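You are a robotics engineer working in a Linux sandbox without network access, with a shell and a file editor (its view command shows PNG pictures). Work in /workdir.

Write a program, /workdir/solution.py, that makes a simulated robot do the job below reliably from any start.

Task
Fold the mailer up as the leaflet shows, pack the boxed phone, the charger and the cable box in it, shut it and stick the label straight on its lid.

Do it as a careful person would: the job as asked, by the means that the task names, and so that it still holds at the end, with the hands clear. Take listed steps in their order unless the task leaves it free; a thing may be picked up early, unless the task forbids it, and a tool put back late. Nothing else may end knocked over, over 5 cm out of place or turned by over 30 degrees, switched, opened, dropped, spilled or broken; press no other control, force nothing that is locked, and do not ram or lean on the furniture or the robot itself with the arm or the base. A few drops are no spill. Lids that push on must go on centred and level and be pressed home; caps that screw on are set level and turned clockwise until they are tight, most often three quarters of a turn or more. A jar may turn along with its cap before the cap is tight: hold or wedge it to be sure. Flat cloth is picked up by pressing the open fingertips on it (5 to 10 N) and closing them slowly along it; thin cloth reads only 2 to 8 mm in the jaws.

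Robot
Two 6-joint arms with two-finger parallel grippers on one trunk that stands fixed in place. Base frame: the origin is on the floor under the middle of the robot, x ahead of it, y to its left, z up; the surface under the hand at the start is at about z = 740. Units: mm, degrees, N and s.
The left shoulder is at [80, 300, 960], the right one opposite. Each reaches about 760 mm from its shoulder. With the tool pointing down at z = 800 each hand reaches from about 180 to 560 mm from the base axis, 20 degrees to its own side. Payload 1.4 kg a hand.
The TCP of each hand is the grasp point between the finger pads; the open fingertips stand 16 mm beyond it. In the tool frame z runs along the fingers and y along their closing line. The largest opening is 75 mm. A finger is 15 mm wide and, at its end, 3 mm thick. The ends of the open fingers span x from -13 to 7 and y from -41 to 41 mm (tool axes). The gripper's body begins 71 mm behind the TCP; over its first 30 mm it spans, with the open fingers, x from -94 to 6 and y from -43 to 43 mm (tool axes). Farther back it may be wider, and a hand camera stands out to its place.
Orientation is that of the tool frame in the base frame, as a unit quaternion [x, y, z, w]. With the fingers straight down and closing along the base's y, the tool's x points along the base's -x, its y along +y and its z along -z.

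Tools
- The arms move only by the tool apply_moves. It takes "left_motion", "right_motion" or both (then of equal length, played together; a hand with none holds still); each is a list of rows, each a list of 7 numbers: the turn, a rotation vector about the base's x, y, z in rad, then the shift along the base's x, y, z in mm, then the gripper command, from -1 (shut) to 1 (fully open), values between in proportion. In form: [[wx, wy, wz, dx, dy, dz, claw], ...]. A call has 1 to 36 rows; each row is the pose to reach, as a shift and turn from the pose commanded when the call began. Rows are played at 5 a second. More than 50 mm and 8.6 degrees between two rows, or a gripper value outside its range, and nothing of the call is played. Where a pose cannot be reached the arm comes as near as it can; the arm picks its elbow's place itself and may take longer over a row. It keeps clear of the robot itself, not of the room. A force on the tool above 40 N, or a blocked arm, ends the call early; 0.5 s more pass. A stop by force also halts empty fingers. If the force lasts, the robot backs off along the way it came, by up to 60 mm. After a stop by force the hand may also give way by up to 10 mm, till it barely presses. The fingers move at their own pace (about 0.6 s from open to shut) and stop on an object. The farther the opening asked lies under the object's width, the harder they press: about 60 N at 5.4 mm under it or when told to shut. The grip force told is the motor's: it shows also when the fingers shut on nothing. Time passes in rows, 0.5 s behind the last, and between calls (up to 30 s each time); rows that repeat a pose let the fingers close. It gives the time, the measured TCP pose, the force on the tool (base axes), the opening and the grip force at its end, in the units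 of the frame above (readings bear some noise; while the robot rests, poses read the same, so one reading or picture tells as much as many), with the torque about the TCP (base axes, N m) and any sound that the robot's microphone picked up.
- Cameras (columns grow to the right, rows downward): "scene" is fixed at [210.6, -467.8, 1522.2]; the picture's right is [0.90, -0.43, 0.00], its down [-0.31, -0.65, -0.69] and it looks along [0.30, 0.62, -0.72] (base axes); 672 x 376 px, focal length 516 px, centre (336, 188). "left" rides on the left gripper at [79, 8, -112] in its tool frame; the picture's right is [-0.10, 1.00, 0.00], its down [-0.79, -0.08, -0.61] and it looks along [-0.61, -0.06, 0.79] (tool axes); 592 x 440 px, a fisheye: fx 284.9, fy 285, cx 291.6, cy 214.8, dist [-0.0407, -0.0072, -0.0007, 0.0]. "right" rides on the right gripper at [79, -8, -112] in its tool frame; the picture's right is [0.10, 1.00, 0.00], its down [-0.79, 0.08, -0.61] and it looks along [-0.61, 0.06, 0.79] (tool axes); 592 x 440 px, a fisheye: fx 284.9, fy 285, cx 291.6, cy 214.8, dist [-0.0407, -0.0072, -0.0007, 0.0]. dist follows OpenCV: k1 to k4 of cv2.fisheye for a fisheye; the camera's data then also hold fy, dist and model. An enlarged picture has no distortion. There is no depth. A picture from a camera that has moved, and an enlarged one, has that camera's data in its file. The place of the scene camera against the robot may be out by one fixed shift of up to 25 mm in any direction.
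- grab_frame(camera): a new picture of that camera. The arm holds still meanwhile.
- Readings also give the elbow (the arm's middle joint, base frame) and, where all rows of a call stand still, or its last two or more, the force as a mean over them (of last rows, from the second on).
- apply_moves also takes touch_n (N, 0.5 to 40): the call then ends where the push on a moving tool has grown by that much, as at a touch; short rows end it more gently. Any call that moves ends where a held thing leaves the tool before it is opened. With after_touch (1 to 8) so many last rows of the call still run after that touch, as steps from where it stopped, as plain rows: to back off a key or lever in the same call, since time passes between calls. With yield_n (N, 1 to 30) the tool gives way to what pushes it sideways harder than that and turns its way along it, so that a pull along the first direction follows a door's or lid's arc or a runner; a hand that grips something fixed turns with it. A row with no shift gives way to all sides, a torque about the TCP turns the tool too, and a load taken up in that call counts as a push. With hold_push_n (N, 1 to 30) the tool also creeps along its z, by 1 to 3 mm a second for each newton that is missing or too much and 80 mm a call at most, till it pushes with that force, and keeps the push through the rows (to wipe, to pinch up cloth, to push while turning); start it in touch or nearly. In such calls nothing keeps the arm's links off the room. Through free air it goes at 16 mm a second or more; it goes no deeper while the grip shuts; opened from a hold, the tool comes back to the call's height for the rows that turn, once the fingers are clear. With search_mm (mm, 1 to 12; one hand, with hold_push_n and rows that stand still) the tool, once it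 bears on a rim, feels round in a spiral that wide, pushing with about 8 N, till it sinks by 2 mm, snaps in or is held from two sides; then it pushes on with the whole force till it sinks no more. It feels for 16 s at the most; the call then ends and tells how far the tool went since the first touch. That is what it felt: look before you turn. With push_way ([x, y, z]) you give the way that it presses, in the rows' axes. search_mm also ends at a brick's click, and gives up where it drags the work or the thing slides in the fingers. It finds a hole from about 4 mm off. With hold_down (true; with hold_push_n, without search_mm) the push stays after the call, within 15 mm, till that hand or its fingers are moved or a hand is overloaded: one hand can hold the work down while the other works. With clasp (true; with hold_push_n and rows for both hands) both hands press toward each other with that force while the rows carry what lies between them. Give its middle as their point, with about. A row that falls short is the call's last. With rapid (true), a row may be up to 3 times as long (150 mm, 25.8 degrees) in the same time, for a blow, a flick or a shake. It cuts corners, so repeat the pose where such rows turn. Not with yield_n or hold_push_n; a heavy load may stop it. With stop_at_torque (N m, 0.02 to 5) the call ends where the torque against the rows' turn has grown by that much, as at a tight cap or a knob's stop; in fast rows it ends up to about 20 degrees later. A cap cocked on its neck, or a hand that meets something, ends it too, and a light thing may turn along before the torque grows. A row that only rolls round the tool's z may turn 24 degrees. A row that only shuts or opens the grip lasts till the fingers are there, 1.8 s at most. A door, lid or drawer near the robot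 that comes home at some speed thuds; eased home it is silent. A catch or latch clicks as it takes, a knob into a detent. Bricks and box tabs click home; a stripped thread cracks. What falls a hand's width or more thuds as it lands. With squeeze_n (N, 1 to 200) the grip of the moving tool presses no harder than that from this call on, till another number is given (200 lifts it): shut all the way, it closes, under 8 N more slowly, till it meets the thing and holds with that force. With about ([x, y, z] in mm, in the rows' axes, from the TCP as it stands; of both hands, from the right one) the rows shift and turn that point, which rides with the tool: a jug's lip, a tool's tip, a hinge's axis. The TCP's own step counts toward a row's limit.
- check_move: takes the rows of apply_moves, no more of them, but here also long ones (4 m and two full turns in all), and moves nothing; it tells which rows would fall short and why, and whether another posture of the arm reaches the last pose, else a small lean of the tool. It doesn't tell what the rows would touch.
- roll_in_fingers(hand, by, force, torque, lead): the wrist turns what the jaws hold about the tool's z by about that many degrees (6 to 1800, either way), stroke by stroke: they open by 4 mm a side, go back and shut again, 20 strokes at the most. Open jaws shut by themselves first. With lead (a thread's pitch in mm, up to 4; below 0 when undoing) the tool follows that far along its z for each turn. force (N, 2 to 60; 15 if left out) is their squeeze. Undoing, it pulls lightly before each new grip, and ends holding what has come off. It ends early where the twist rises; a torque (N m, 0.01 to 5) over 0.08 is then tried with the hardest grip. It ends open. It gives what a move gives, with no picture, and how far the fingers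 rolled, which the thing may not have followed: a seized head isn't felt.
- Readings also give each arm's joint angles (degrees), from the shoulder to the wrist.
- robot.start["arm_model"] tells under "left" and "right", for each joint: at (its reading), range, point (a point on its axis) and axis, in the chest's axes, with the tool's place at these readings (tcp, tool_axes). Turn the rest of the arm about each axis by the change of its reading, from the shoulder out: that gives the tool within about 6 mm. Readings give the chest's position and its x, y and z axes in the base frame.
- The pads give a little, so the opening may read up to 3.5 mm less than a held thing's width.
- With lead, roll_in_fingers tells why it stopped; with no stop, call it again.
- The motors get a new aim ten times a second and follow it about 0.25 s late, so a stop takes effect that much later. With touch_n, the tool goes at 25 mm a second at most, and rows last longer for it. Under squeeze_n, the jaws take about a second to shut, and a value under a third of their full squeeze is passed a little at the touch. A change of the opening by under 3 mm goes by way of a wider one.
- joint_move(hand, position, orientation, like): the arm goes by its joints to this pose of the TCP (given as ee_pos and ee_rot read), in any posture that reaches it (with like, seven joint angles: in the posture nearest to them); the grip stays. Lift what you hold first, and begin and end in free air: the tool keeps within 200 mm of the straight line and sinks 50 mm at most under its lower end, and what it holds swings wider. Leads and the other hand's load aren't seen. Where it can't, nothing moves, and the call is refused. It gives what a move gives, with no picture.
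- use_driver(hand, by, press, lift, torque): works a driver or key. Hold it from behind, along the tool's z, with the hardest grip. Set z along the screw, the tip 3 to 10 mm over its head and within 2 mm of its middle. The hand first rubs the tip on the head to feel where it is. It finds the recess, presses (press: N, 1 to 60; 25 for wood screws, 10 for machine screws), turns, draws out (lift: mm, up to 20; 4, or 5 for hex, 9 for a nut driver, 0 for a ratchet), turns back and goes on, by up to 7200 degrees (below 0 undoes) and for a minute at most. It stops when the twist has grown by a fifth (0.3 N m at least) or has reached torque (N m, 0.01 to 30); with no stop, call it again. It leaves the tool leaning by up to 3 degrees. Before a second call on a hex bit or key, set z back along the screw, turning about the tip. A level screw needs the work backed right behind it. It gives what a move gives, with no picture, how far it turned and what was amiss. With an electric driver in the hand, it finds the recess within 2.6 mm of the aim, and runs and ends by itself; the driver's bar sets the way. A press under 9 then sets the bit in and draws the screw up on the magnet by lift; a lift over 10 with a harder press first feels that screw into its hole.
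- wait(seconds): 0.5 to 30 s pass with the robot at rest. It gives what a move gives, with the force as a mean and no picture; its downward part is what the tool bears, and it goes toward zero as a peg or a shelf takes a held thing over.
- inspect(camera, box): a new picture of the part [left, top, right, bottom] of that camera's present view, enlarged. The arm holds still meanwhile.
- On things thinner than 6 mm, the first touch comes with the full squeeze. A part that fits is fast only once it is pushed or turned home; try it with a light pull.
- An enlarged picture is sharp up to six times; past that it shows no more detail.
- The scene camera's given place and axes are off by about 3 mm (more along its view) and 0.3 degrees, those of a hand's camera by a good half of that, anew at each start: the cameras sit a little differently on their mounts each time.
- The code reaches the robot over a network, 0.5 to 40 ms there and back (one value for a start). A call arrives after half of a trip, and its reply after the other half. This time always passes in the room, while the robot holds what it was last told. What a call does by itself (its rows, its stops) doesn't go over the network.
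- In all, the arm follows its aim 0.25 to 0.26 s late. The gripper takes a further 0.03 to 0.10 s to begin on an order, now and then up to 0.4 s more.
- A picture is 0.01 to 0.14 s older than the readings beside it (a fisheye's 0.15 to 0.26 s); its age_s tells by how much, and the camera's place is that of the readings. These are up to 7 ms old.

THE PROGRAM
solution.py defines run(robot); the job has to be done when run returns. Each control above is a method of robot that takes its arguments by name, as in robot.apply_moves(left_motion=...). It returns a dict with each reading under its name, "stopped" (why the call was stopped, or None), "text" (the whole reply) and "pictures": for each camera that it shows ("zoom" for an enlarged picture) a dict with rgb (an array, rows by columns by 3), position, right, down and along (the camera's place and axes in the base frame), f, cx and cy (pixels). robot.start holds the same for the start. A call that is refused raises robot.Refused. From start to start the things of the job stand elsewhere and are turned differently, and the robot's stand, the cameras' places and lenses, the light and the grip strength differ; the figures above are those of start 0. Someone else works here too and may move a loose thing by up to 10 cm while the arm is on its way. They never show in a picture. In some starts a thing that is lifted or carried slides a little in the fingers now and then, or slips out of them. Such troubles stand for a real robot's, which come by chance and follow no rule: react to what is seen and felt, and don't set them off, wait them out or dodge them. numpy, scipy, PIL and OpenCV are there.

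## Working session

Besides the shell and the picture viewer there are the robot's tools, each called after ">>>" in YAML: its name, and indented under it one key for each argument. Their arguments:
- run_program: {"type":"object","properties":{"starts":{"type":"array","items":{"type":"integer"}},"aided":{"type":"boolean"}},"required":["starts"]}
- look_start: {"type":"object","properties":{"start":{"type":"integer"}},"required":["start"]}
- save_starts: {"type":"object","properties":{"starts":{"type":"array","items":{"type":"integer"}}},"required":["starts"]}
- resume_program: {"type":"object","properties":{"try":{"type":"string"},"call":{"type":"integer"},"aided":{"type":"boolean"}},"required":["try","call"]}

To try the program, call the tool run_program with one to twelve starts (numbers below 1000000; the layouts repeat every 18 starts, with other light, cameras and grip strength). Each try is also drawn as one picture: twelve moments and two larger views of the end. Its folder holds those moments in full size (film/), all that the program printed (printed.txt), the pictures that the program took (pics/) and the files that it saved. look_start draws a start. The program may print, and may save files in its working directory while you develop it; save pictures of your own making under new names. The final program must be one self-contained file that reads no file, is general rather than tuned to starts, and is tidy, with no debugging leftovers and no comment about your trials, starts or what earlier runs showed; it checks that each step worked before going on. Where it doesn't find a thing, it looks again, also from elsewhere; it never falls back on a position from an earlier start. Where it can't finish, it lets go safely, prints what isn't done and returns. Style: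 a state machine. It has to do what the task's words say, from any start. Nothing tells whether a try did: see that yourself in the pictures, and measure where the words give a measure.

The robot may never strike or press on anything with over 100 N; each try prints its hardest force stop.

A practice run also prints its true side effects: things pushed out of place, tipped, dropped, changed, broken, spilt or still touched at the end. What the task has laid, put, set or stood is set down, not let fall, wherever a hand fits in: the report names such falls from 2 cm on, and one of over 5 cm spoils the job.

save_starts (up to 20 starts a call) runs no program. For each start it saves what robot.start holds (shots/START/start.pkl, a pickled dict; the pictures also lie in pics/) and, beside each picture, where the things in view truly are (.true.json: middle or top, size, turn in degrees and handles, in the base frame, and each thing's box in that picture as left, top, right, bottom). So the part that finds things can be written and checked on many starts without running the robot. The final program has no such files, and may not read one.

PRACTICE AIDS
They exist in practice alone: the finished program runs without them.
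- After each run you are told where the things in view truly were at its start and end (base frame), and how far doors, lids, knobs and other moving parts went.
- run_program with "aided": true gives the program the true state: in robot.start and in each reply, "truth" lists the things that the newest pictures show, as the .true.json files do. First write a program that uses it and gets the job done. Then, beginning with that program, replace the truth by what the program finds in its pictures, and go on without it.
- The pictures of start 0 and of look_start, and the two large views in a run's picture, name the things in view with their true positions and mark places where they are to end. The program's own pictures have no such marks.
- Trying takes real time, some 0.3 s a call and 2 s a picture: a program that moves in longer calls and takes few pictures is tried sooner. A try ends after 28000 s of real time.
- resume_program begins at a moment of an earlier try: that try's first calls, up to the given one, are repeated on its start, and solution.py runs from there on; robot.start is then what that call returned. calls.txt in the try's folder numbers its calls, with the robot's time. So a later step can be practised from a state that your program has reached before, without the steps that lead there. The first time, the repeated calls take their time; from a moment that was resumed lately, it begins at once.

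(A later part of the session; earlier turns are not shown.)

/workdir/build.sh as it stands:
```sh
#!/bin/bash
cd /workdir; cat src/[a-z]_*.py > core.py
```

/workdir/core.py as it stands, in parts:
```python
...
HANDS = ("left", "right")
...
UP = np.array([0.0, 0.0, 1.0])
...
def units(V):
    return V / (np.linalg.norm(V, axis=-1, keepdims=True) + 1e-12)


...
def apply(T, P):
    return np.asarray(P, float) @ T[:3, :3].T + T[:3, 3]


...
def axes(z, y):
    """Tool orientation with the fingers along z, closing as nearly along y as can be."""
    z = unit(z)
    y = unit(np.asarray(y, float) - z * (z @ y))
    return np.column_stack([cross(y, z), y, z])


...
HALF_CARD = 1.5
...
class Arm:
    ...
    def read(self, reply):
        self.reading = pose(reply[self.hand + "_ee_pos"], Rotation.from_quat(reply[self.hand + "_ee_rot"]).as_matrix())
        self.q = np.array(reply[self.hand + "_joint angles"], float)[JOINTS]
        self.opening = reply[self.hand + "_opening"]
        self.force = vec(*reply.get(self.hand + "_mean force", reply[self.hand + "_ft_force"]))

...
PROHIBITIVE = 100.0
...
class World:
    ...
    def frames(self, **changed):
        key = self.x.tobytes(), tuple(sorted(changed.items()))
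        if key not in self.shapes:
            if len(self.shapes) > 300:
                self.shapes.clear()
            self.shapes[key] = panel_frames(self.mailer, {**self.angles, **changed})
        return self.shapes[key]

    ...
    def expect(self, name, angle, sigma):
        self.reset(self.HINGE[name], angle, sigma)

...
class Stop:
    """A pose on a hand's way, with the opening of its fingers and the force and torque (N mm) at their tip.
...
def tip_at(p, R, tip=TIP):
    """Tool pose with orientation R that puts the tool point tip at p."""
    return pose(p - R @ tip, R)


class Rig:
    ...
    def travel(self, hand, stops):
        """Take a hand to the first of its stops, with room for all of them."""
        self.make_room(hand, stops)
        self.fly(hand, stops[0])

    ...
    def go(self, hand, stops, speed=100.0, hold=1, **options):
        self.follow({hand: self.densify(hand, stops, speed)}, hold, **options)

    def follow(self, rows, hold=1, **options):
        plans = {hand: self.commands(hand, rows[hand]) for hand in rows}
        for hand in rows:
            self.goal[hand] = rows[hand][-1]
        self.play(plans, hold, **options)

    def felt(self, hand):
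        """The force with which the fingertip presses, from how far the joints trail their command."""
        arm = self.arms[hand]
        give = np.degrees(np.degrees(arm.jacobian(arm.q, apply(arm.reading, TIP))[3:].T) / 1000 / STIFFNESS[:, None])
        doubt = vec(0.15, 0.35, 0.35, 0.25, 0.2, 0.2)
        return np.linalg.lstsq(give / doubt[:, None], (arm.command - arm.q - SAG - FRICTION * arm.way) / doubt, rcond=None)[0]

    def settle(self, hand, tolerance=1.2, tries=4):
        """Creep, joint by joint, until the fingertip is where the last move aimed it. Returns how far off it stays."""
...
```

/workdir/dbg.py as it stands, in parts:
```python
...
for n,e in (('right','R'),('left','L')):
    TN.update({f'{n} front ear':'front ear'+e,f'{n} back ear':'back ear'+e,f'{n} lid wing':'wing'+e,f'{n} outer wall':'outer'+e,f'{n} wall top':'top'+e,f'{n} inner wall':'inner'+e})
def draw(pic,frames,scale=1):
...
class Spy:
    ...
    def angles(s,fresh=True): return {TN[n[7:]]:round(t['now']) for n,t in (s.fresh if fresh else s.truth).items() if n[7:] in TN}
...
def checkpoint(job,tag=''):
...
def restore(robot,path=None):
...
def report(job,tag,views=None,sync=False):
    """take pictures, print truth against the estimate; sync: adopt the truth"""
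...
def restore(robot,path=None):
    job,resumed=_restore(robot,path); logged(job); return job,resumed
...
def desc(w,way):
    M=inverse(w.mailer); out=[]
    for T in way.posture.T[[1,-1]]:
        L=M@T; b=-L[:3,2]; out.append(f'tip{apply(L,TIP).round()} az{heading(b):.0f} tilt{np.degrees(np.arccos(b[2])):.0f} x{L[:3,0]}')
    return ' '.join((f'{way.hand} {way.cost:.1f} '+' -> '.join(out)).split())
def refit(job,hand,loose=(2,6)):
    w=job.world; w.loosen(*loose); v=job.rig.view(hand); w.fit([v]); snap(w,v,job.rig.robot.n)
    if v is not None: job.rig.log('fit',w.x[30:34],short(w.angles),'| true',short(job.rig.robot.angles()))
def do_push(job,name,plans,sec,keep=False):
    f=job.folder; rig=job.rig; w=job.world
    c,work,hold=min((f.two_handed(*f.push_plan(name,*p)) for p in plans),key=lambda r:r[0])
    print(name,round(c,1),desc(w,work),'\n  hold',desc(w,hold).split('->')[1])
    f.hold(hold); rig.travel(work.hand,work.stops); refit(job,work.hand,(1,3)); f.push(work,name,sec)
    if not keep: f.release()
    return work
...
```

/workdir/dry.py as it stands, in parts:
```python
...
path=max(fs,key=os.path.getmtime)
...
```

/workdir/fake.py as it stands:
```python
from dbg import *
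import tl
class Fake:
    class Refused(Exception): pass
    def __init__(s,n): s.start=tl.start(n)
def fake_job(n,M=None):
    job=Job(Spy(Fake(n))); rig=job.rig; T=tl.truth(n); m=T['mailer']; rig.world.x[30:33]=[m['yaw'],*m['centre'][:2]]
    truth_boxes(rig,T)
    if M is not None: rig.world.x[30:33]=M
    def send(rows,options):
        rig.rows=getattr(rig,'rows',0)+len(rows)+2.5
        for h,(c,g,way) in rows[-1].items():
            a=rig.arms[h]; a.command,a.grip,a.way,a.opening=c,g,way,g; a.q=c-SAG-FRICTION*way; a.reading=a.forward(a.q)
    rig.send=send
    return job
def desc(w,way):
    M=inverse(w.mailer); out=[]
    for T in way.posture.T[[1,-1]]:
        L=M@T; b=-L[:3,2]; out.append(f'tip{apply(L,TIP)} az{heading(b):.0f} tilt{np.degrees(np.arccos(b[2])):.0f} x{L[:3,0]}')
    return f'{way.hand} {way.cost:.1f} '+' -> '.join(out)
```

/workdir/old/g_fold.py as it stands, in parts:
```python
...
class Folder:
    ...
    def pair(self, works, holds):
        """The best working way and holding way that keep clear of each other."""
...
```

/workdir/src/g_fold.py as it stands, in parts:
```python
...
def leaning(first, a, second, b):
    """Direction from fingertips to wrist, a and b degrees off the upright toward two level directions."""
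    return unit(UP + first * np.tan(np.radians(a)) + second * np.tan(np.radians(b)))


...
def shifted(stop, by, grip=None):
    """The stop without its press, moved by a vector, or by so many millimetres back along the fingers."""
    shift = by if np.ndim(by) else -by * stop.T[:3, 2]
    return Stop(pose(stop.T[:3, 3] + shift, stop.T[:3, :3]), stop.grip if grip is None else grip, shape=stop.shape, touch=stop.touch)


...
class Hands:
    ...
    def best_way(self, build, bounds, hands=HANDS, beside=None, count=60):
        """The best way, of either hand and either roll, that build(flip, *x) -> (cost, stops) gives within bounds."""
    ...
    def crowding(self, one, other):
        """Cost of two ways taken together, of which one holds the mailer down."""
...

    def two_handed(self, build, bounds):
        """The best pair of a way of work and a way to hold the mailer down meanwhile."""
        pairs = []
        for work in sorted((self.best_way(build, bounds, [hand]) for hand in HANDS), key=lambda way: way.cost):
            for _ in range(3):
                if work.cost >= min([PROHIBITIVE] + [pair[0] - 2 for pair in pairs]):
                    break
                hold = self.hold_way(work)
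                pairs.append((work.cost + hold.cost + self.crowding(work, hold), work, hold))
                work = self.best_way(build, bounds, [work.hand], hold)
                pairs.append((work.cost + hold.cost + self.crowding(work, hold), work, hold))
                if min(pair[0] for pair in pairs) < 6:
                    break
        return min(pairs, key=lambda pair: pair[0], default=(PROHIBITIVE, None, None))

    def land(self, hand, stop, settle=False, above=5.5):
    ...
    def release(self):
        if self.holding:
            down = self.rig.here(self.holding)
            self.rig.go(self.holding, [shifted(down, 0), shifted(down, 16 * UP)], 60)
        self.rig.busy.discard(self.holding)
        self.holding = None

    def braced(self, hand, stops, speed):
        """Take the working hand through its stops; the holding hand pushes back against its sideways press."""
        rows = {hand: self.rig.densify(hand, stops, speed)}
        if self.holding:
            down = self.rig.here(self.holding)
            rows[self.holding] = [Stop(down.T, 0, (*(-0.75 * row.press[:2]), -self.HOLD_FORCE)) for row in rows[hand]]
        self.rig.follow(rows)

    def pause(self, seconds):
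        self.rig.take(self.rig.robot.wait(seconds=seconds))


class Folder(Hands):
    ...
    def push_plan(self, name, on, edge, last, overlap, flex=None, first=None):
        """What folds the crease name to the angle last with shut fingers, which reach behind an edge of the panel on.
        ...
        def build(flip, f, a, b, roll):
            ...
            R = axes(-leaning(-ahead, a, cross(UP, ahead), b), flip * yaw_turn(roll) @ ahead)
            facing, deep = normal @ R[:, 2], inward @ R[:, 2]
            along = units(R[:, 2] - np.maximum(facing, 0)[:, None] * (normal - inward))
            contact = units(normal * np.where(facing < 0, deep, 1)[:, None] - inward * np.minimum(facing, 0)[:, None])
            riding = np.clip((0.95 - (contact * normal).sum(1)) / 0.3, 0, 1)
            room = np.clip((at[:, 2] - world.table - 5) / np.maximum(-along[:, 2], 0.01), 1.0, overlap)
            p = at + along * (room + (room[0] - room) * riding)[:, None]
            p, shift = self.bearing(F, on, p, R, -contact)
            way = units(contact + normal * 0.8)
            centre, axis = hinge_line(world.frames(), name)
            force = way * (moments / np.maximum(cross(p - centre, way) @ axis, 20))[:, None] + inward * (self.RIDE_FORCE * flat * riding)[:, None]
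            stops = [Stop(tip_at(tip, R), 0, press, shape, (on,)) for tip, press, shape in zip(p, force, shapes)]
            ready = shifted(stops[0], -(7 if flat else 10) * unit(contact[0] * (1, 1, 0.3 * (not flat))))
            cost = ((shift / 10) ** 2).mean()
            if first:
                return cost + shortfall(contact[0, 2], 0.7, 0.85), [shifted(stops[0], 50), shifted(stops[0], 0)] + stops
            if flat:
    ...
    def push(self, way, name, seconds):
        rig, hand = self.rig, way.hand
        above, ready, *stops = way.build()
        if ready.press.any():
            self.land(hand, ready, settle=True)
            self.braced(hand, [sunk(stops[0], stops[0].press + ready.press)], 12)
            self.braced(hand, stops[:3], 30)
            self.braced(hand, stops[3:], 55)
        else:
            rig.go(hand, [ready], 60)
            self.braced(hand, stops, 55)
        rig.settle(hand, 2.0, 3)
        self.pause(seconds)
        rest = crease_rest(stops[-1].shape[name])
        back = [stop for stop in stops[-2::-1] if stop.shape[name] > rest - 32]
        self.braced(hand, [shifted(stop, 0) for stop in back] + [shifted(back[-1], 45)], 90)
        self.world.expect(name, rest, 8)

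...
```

View /workdir/runs/051_start10/film.png

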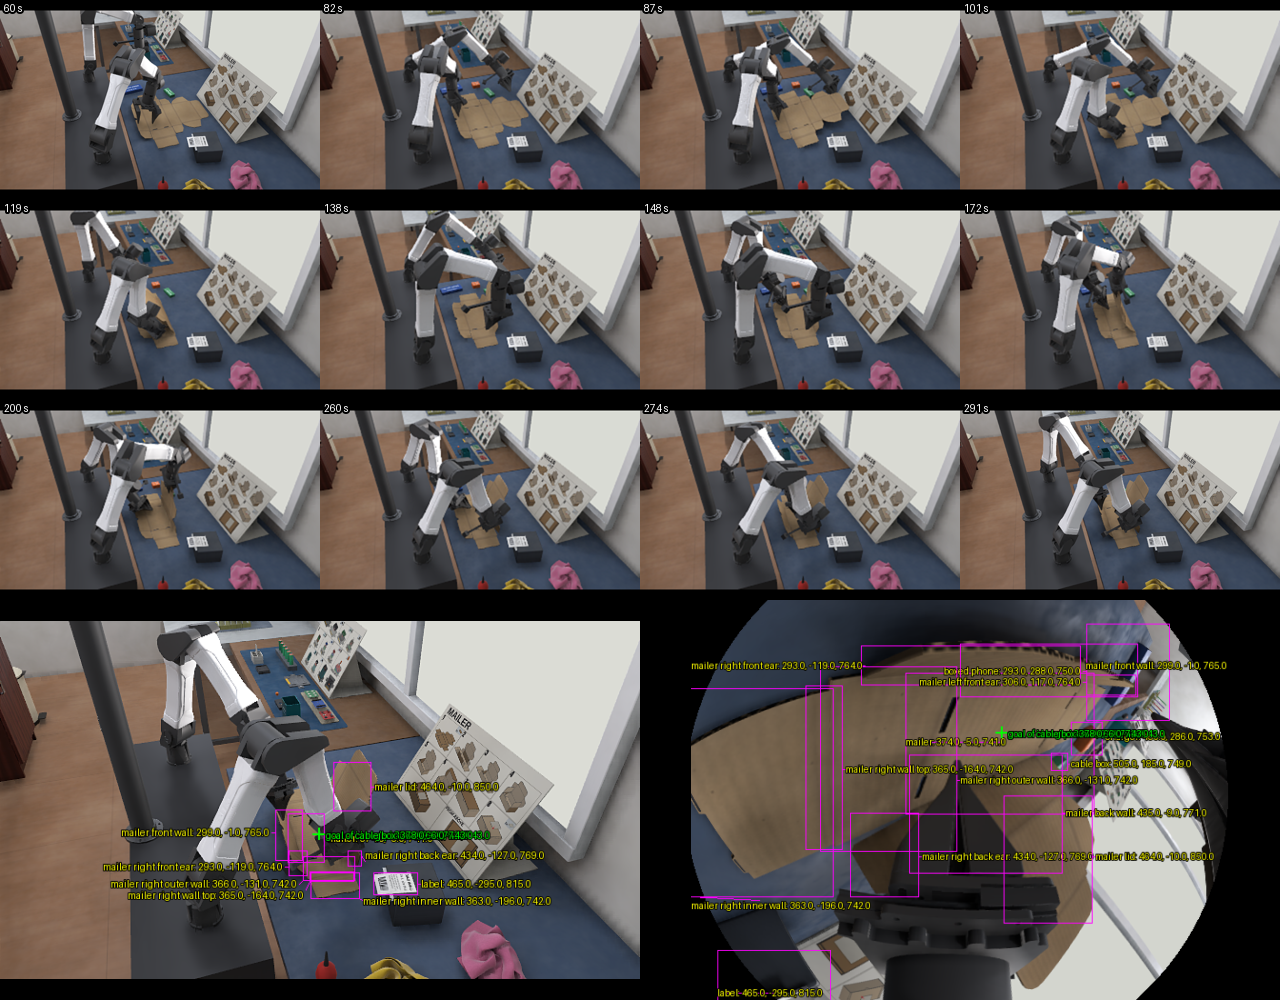

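```bash
cd /workdir && python - <<'E'
import re
p='src/g_fold.py'; s=open(p).read()
s=s.replace('''    def two_handed(self, build, bounds):
        """The best pair of a way of work and a way to hold the mailer down meanwhile."""
        pairs = []
        for work in sorted((self.best_way(build, bounds, [hand]) for hand in HANDS), key=lambda way: way.cost):''','''    def two_handed(self, build, bounds, hands=HANDS):
        """The best pair of a way of work and a way to hold the mailer down meanwhile."""
        pairs = []
        for work in sorted((self.best_way(build, bounds, [hand]) for hand in hands), key=lambda way: way.cost):''')
s=s.replace('''                pairs.append((work.cost + hold.cost + self.crowding(work, hold), work, hold))
                work = self.best_way(build, bounds, [work.hand], hold)
                pairs.append((work.cost + hold.cost + self.crowding(work, hold), work, hold))
                if min(pair[0] for pair in pairs) < 6:
                    break
        return min(pairs, key=lambda pair: pair[0], default=(PROHIBITIVE, None, None))''','''                pairs.append((work.cost + hold.cost + self.crowding(work, hold), work, hold))
                if pairs[-1][0] > work.cost + 5:
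                    work = self.best_way(build, bounds, [work.hand], hold)
                    pairs.append((work.cost + hold.cost + self.crowding(work, hold), work, hold))
                if pairs[-1][0] < 12:
                    return min(pairs, key=lambda pair: pair[0])
        return min(pairs, key=lambda pair: pair[0], default=(PROHIBITIVE, None, None))''')
s=s.replace('''    def pause(self, seconds):''','''    def drive(self, hand, stops, speed=50.0, share=0.75):
        """Take the working hand through its stops one at a time; the press follows the resistance that it meets.
        Returns the share of the planned press that the last stop took."""
        for stop in stops:
            self.braced(hand, [Stop(stop.T, stop.grip, stop.press * share)], speed)
            if np.linalg.norm(stop.press) > 1.5:
                share = np.clip(0.3 * share + 0.7 * (self.rig.felt(hand) @ stop.press) / (stop.press @ stop.press), 0.2, 1.8)
        return share

    def pause(self, seconds):''')
s=s.replace("way = units(contact + normal * 0.8)","way = units(contact + normal * 0.8 + inward * 0.4 * (1 - riding)[:, None])")
s=s.replace('''            self.braced(hand, stops[:3], 30)
            self.braced(hand, stops[3:], 55)
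        else:
            rig.go(hand, [ready], 60)
            self.braced(hand, stops, 55)
        rig.settle(hand, 2.0, 3)''','''            self.braced(hand, stops[:2], 25)
            self.drive(hand, stops[2:] + stops[-1:])
        else:
            rig.go(hand, [ready, shifted(stops[0], 0)], 60)
            self.drive(hand, stops[1:] + stops[-1:])''')
s+='''
    def roll_plan(self, end):
        """What rolls a half raised side over the ears: one finger pushes it up and takes the inner wall round and down,
        while the other comes down outside the outer wall, till the two pinch the double wall."""
        world, s = self.world, 1 if end == "R" else -1
        names = tuple(name + end for name in ("outer", "top", "inner"))
        touch = names + ("front ear" + end, "back ear" + end)

        def build(flip, v, lean):
            M, rest = world.mailer, [world.angles[name] for name in names]
            out = s * M[:3, 0]
            R = axes(-leaning(-M[:3, 1], lean, out, 0), flip * out)

            def stop(angles, far, across, down):
                shape, total = dict(zip(names, angles)), sum(angles)
                F = world.frames(**shape)[names[2]]
                pad = apply(F, (218.8 * s, v, -HALF_CARD)) + 19 * (R[:, 2] if total < 90 else -s * F[:3, 0])
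                pad = pad + out * np.interp(total, (90, 135, 180), (4.5, 2, 0))
                grip = np.clip(far - (pad - M[:3, 3]) @ out, 0, 75)
                return Stop(tip_at(pad + out * grip / 2, R), grip, across * out - down * UP, shape, touch)
            stops = [stop(rest, 0, 0, 0), stop((max(rest[0], 72), rest[1] + 3, rest[2] + 3), 0, -1.2, 0), stop((90, 10, 8), 0, -3, 0.8),
                     stop((90, 25, 20), 110, -3.6, 3.3), stop((90, 38, 30), 125, -2.6, 4.4), stop((90, 52, 40), 125, -1.5, 5),
                     stop((90, 65, 47), 110, -1.2, 4.6), stop((90, 75, 57), 99, -1, 3.6), stop((90, 84, 70), 98, -0.5, 2),
                     stop((90, 90, 90), 98, 0, 0)]
            ready, done = shifted(stops[0], 12 * out), shifted(stops[-1], 0, 36)
            return (v / 30) ** 2 + ((lean - 15) / 20) ** 2, [shifted(ready, 40), ready] + stops + [done, shifted(done, 62)]
        return build, [(-40, 20), (-10, 32)]

    def roll(self, way):
        rig, hand = self.rig, way.hand
        above, ready, first, *stops, home, loose, clear = way.build()
        rig.go(hand, [ready, first], 60)
        for stop in stops + [home]:
            self.braced(hand, [stop], 50)
        rig.follow({hand: [shifted(home, 0, 0)]}, 5, squeeze_n=30)
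        rig.go(hand, [Stop(home.T, 0, -8 * UP)], 20)
        rig.go(hand, [shifted(home, 0, 0)], 20)
        rig.follow({hand: [loose]}, 3, squeeze_n=200)
        rig.go(hand, [clear], 90)
        for name, angle in home.shape.items():
            self.world.expect(name, angle, 4)
'''
open(p,'w').write(s)
p='dbg.py'; s=open(p).read()
s=s.replace("def do_push(job,name,plans,sec,keep=False):","def do_push(job,name,plans,sec,keep=False,hands=HANDS):").replace("f.two_handed(*f.push_plan(name,*p))","f.two_handed(*f.push_plan(name,*p),hands)")
s+='''
def do_roll(job,e,hands):
    f=job.folder; rig=job.rig; w=job.world
    c,work,hold=f.two_handed(*f.roll_plan(e),hands)
    print('roll',e,round(c,1),desc(w,work),'\\n  hold',desc(w,hold).split('->')[1])
    f.hold(hold); rig.travel(work.hand,work.stops); refit(job,work.hand,(1,3)); f.roll(work); f.release()
'''
open(p,'w').write(s)
E
./build.sh; cat dry.py; cat > solution.py <<'E'
import sys; sys.path.insert(0,'/workdir')
from dbg import *
def run(robot):
    job,resumed=restore(robot); rig=job.rig; w=rig.world; f=job.folder; robot=rig.robot
    do_push(job,'front',[('front',((80,-116.3),(20,-116.3)),148,19)],9,hands=['left'])
    report(job,'front',sync=True); checkpoint(job,'walls')
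    if w.angles['front']<60: return
    for s,e,h in ((1,'R','right'),(-1,'L','left')):
      for wall,t in (('back',1),('front',-1)):
        n=wall+' ear'+e
        do_push(job,n,[(n,((146.3*s,72*t),(146.3*s,95*t)),145,16)],6,hands=[h])
        report(job,n,sync=True)
    checkpoint(job,'ears')
    for s,e,h in ((-1,'L','left'),(1,'R','right')):
        if min(w.angles['front ear'+e],w.angles['back ear'+e])<55: continue
        do_push(job,'outer'+e,[('inner'+e,((218.8*s,-14),(218.8*s,14)),86,16,{'top'+e:7,'inner'+e:6})],1,hands=[h])
        report(job,'outer'+e,sync=True)
        if w.angles['outer'+e]<20: continue
        do_roll(job,e,[h]); report(job,'roll'+e,sync=True)
    checkpoint(job,'sides')
E
time python dry.py 050_start10 79
```

```text
"""dry run of solution.py from a checkpoint, kinematics only:  python dry.py RUN CALL"""
import sys,re,collections
from fake import *
import dbg
run,call=sys.argv[1],int(sys.argv[2])
t=float([l for l in open(f'runs/{run}/calls.txt') if l.split()[0]==str(call)][0].split()[1])
mt=1e12
fs=[f for f in glob.glob('ck/*.pkl') if abs(float(os.path.basename(f).split('_')[0])-t)<0.06 and os.path.getmtime(f)<mt+5]
path=max(fs,key=os.path.getmtime)
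class R:
    Refused=Exception; start={'clock':1}
    def __getattr__(s,k): return lambda **kw: {'text':'','stopped':None}
real=dbg.restore
def restore(robot):
    job,_=real(R(),path); rig=job.rig
    def send(rows,options):
        for h,(c,g,way) in rows[-1].items():
            a=rig.arms[h]; a.command,a.grip,a.way,a.opening=c,g,way,g
            a.q=(a.solve(rig.goal[h].T)-rig.world.offset(h)+LASH*way) if rig.goal[h] else c-SAG-FRICTION*way; a.reading=a.forward(a.q)
        P=[Posture(a,np.array([r[h][0] if h in r else a.command for r in rows]),0) for h,a in rig.arms.items()]; g=P[0].from_arm(P[1]).min()
        if g<15: print('   dry: arms',g)
    rig.send=send; rig.take=lambda r:None; rig.view=lambda *a,**k:None; rig.close_up=rig.view; rig.settle=lambda *a,**k:0
    rig.world.fit=lambda *a,**k:(np.ones(len(NAMES))*20,np.ones(len(NAMES))*20)
    rig.robot.fresh=collections.defaultdict(lambda:{'now':0},rig.robot.truth); rig.robot.note=lambda r:None
    return job,True
dbg.restore=restore; dbg.checkpoint=lambda *a:None; dbg.report=lambda job,tag,*a,**k:(print(tag),collections.defaultdict(lambda:20))[1]
import runpy; runpy.run_path('solution.py')['run'](None); print('dry ok',time.process_time())
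front 114.4 left 6.5 tip[ 66. -130. 2.] az-169 tilt35 x[-0.8 -0.2 -0.6] -> tip[ 68. -23. 25.] az-169 tilt35 x[-0.8 -0.2 -0.6] 
  hold  tip[81. 15. 3.] az-23 tilt44 x[-0.3 -0.9 -0.1]
front
back earR 2.9 right 2.7 tip[153. 81. 14.] az-49 tilt47 x[ 0.3 -0.6 -0.7] -> tip[62. 36. 23.] az-49 tilt47 x[ 0.3 -0.6 -0.7] 
  hold  tip[-19. -6. 2.] az-138 tilt19 x[ 0.4 -0.9 -0.1]
back earR
front earR 5.8 right 5.4 tip[149. -83. 14.] az25 tilt37 x[ 0.8 0. -0.6] -> tip[ 57. -27. 14.] az25 tilt37 x[ 0.8 0. -0.6] 
  hold  tip[-23. 11. 4.] az-135 tilt29 x[ 0.1 -0.9 -0.3]
front earR
back earL 1.0 left 1.0 tip[-149. 83. 12.] az-143 tilt46 x[-0. -0.8 -0.5] -> tip[-62. 33. 20.] az-143 tilt46 x[-0. -0.8 -0.5] 
  hold  tip[-10. -27. 2.] az-33 tilt8 x[-0.8 -0.6 0.1]
back earL
front earL 3.6 left 3.3 tip[-150. -80. 18.] az145 tilt37 x[-0.7 0.3 -0.6] -> tip[-60. -27. 19.] az145 tilt37 x[-0.7 0.3 -0.6] 
  hold  tip[42. -3. 3.] az-58 tilt19 x[-0.4 -0.9 -0.2]
front earL
outerL 0.4 left 0.2 tip[-229. -3. -2.] az180 tilt14 x[ 0. -1. 0.] -> tip[-97. -3. 106.] az180 tilt14 x[ 0. -1. 0.] 
  hold  tip[55. 13. 3.] az-80 tilt20 x[ 0.1 -0.9 -0.3]
outerL
roll L 0.5 left 0.0 tip[-197. 5. 71.] az-90 tilt14 x[-0. -1. -0.2] -> tip[-93. -15. 82.] az-90 tilt14 x[-0. -1. -0.2] 
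  hold  tip[32. 15. 4.] az-57 tilt32 x[ 0.1 -0.9 -0.5]
rollL
outerR 3.0 right 3.0 tip[231. -14. 0.] az-52 tilt18 x[ 0. -1. -0.2] -> tip[ 97. -11. 107.] az-52 tilt18 x[ 0. -1. -0.2] 
  hold  tip[-24. -34. 2.] az-178 tilt1 x[ 0. -1. 0.]
outerR
roll R 0.5 right 0.0 tip[197. 5. 71.] az-90 tilt15 x[ 0. -1. -0.3] -> tip[ 93. -16. 81.] az-90 tilt15 x[ 0. -1. -0.3] 
  hold  tip[-37. -5. 4.] az-169 tilt31 x[-0.9 -0. -0.5]
rollR
dry ok 32.048609677
real	0m32.377s
user	0m31.919s
sys	0m0.188s
```

```bash
cd /workdir && sed -i "s/\[('front',((80,-116.3),(20,-116.3)),148,19)\],9,hands=\['left'\])/[('front',((45,-116.3),(20,-116.3)),148,19)],9,hands=['left'])/" solution.py && cat > t10.py <<'E'
import re,runpy,sys
s=open('solution.py').read().replace("if w.angles['front']<60: return","return")
open('/tmp/s.py','w').write(s)
d=open('dry.py').read().replace("'solution.py'","'/tmp/s.py'")
sys.argv=['',sys.argv[1],sys.argv[2]]; exec(d)
E
python t10.py 050_start10 79
```

```text
front 13.0 left 5.7 tip[ 32. -128. 2.] az-167 tilt31 x[-0.9 -0. -0.5] -> tip[ 33. -24. 25.] az-167 tilt31 x[-0.9 -0. -0.5] 
  hold  tip[71. 12. 3.] az-24 tilt42 x[-0.3 -0.9 -0.1]
front
dry ok 8.170877245
```

>>> resume_program:
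  try: "050_start10"
  call: 79
  aided: true

```text
start 10: the program ran to its end; ended at 557 s after 186 calls; force stops 0; side effects: none; picture: runs/052_start10/film.png
truly, at the start (base frame, mm): mailer middle [359.0, -2.0, 741.0], turned -91.0 degrees; boxed phone middle [293.0, 288.0, 750.0], turned -84.0 degrees; mailer inside top [363.0, -2.0, 743.0], turned -91.0 degrees; charger middle [450.0, 286.0, 753.0], turned 91.0 degrees; cable box middle [505.0, 185.0, 749.0], turned 11.0 degrees; label middle [465.0, -295.0, 815.0], turned -103.0 degrees; mailer right outer wall middle [357.0, -128.0, 741.0], turned to -0.0 degrees (shut 90.0, open 0.0); mailer left inner wall middle [363.0, 190.0, 741.0], turned to 0.0 degrees (shut 90.0, open 0.0); mailer right front ear middle [272.0, -118.0, 741.0], turned to -0.0 degrees (shut 90.0, open 0.0); mailer right wall top middle [357.0, -160.0, 741.0], turned to 0.0 degrees (shut 90.0, open 0.0); mailer left wall top middle [362.0, 157.0, 741.0], turned to 0.0 degrees (shut 90.0, open 0.0); mailer front wall middle [273.0, 0.0, 741.0], turned to 0.0 degrees (shut 90.0, open 0.0); mailer right inner wall middle [356.0, -193.0, 741.0], turned to 0.0 degrees (shut 90.0, open 0.0); mailer left outer wall middle [362.0, 124.0, 741.0], turned to -0.0 degrees (shut 90.0, open 0.0); mailer left front ear middle [276.0, 118.0, 741.0], turned to -0.0 degrees (shut 90.0, open 0.0); mailer right back ear middle [443.0, -121.0, 741.0], turned to 0.0 degrees (shut 90.0, open 0.0)
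truly, at the end (base frame, mm): mailer middle [371.0, -4.0, 741.0], turned -93.0 degrees; boxed phone middle [293.0, 288.0, 750.0], turned -84.0 degrees; mailer inside top [374.0, -4.0, 743.0], turned -93.0 degrees; charger middle [450.0, 286.0, 753.0], turned 91.0 degrees; cable box middle [505.0, 185.0, 749.0], turned 11.0 degrees; label middle [465.0, -295.0, 815.0], turned -103.0 degrees; mailer left back ear middle [426.0, 86.0, 779.0], turned to 91.1 degrees (shut 90.0, open 0.0); mailer left front ear middle [332.0, 89.0, 776.0], turned to 93.0 degrees (shut 90.0, open 0.0); mailer right front ear middle [323.0, -96.0, 776.0], turned to 87.6 degrees (shut 90.0, open 0.0); mailer left outer wall middle [376.0, 122.0, 742.0], turned to 0.1 degrees (shut 90.0, open 0.0); mailer right back ear middle [417.0, -99.0, 779.0], turned to 91.4 degrees (shut 90.0, open 0.0); mailer back wall middle [444.0, -7.0, 767.0], turned to 58.3 degrees (shut 90.0, open 0.0); mailer front wall middle [304.0, -1.0, 769.0], turned to 71.0 degrees (shut 90.0, open 0.0); mailer left wall top middle [378.0, 155.0, 742.0], turned to 0.4 degrees (shut 90.0, open 0.0); mailer right outer wall middle [365.0, -130.0, 742.0], turned to 0.4 degrees (shut 90.0, open 0.0); mailer right wall top middle [363.0, -163.0, 742.0], turned to 0.8 degrees (shut 90.0, open 0.0)
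truly, parts that move: mailer right outer wall turns from 90 (shut) to 0 (open) degrees: -0 at the start, -0 to 0.4 on the way, 0.4 at the end; mailer left inner wall turns from 90 (shut) to 0 (open) degrees: 0 at the start, 0 to 0.6 on the way, 0.6 at the end; mailer right front ear turns from 90 (shut) to 0 (open) degrees: -0 at the start, -7.2 to 149 on the way, 87.6 at the end; mailer right wall top turns from 90 (shut) to 0 (open) degrees: 0 at the start, -0.1 to 0.9 on the way, 0.8 at the end; mailer left wall top turns from 90 (shut) to 0 (open) degrees: 0 at the start, 0 to 0.5 on the way, 0.4 at the end; mailer front wall turns from 90 (shut) to 0 (open) degrees: 0 at the start, 0 to 134.3 on the way, 71 at the end; mailer right inner wall turns from 90 (shut) to 0 (open) degrees: 0 at the start, -0.1 to 0.8 on the way, 0.8 at the end; mailer left outer wall turns from 90 (shut) to 0 (open) degrees: -0 at the start, -0 to 0.2 on the way, 0.1 at the end
5 -0.7] 
  hold  tip[-25. -14. 2.] az-127 tilt7 x[ 0.8 -0.6 -0. ]
back earR #118 true: front=80 beR=91 back=70 [370, -4, 741, -93, 0] L[-22.9 -13.2  16.5] R[145.9   9.   53.8]
front earR 1.9 right 1.7 tip[148. -90. 19.] az23 tilt49 x[ 0.7 -0.2 -0.7] -> tip[ 59. -33. 24.] az23 tilt49 x[ 0.7 -0.2 -0.7] 
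  hold  tip[-8. -2. 2.] az-152 tilt15 x[ 0.3 -1. -0. ]
front earR #137 true: back=70 front=74 feR=88 beR=91 [370, -4, 741, -93, 0] L[-10.6   5.4  15. ] R[156.5 -20.9  60.3]
  mailer moved [-93.3 364.9  -6.7]
back earL 0.8 left 0.6 tip[-148. 85. 13.] az-154 tilt42 x[-0.5 -0.6 -0.6] -> tip[-61. 38. 27.] az-154 tilt42 x[-0.5 -0.6 -0.6] 
  hold  tip[34. -3. 3.] az-43 tilt16 x[-0.1 -1. -0.2]
back earL #157 true: feR=88 front=74 beR=91 beL=95 back=65 [370, -4, 741, -93, 0] L[-148.2   23.7   63.3] R[32.7 -1.  16.3]
front earL 1.2 left 1.0 tip[-148. -86. 22.] az156 tilt41 x[-0.7 0.2 -0.7] -> tip[-60. -37. 32.] az156 tilt41 x[-0.7 0.2 -0.7] 
  hold  tip[ 14. -19. 2.] az-3 tilt19 x[ 0.2 -1. -0.1]
front earL #176 true: front=71 feR=88 feL=93 back=65 beR=91 beL=95 [370, -4, 741, -93, 0] L[-152.8  -28.1   70.3] R[ 11.3 -13.3  17.5]
  mailer moved [-94.4 362.3  -8.8]
== CK ears call 177 t=398 cpu=23
outerL 0.2 left 0.2 tip[-229. -4. -2.] az179 tilt14 x[-0. -1. 0.] -> tip[-97. -5. 106.] az179 tilt14 x[-0. -1. 0.] 
  hold  tip[58. 28. 2.] az-16 tilt5 x[ 0.8 0.6 -0. ]
outerL #197 true: beR=91 feR=88 back=65 front=71 lid=-18 [370, -4, 741, -93, 0] L[-220.5   -2.4   90.5] R[58.6 22.2 13.7]
roll L 0.2 left 0.0 tip[-196. 5. 71.] az-90 tilt15 x[-0. -1. -0.3] -> tip[-93. -17. 81.] az-90 tilt15 x[-0. -1. -0.3] 
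  hold  tip[48. 18. 3.] az-41 tilt19 x[ 0.1 -1. -0.3]
rollL #219 true: beR=91 feL=93 back=60 feR=88 beL=91 front=71 [370, -4, 741, -93, 0] L[-92.7 -15.4  83.3] R[48.2 16.4 17.6]
outerR 5.7 right 5.7 tip[229. -8. -2.] az-56 tilt17 x[ 0.1 -1. -0.3] -> tip[ 97. -5. 107.] az-56 tilt17 x[ 0.1 -1. -0.3] 
  hold  tip[-24. -37. 2.] az-174 tilt2 x[ 0.5 -0.9 0. ]
outerR #242 true: front=71 feL=93 beL=91 back=60 feR=88 beR=91 [370, -4, 741, -93, 0] L[-24.1 -34.6  16.6] R[218.4 -16.1  92.6]
  mailer moved [-93.3 372.   -9.6]
roll R 0.2 right 0.0 tip[195. 5. 72.] az-90 tilt15 x[ 0. -1. -0.3] -> tip[ 93. -16. 81.] az-90 tilt15 x[ 0. -1. -0.3] 
  hold  tip[-63. 0. 4.] az148 tilt21 x[-0.6 0.7 -0.3]
rollR #264 true: beL=91 feL=93 feR=88 beR=91 back=58 front=71 [371, -4, 741, -93, 0] L[-63.2  -1.7  17.4] R[ 92.5 -15.1  83.1]
  mailer moved [-94.4 374.6 -10.4]
== CK sides call 265 t=557 cpu=35
```

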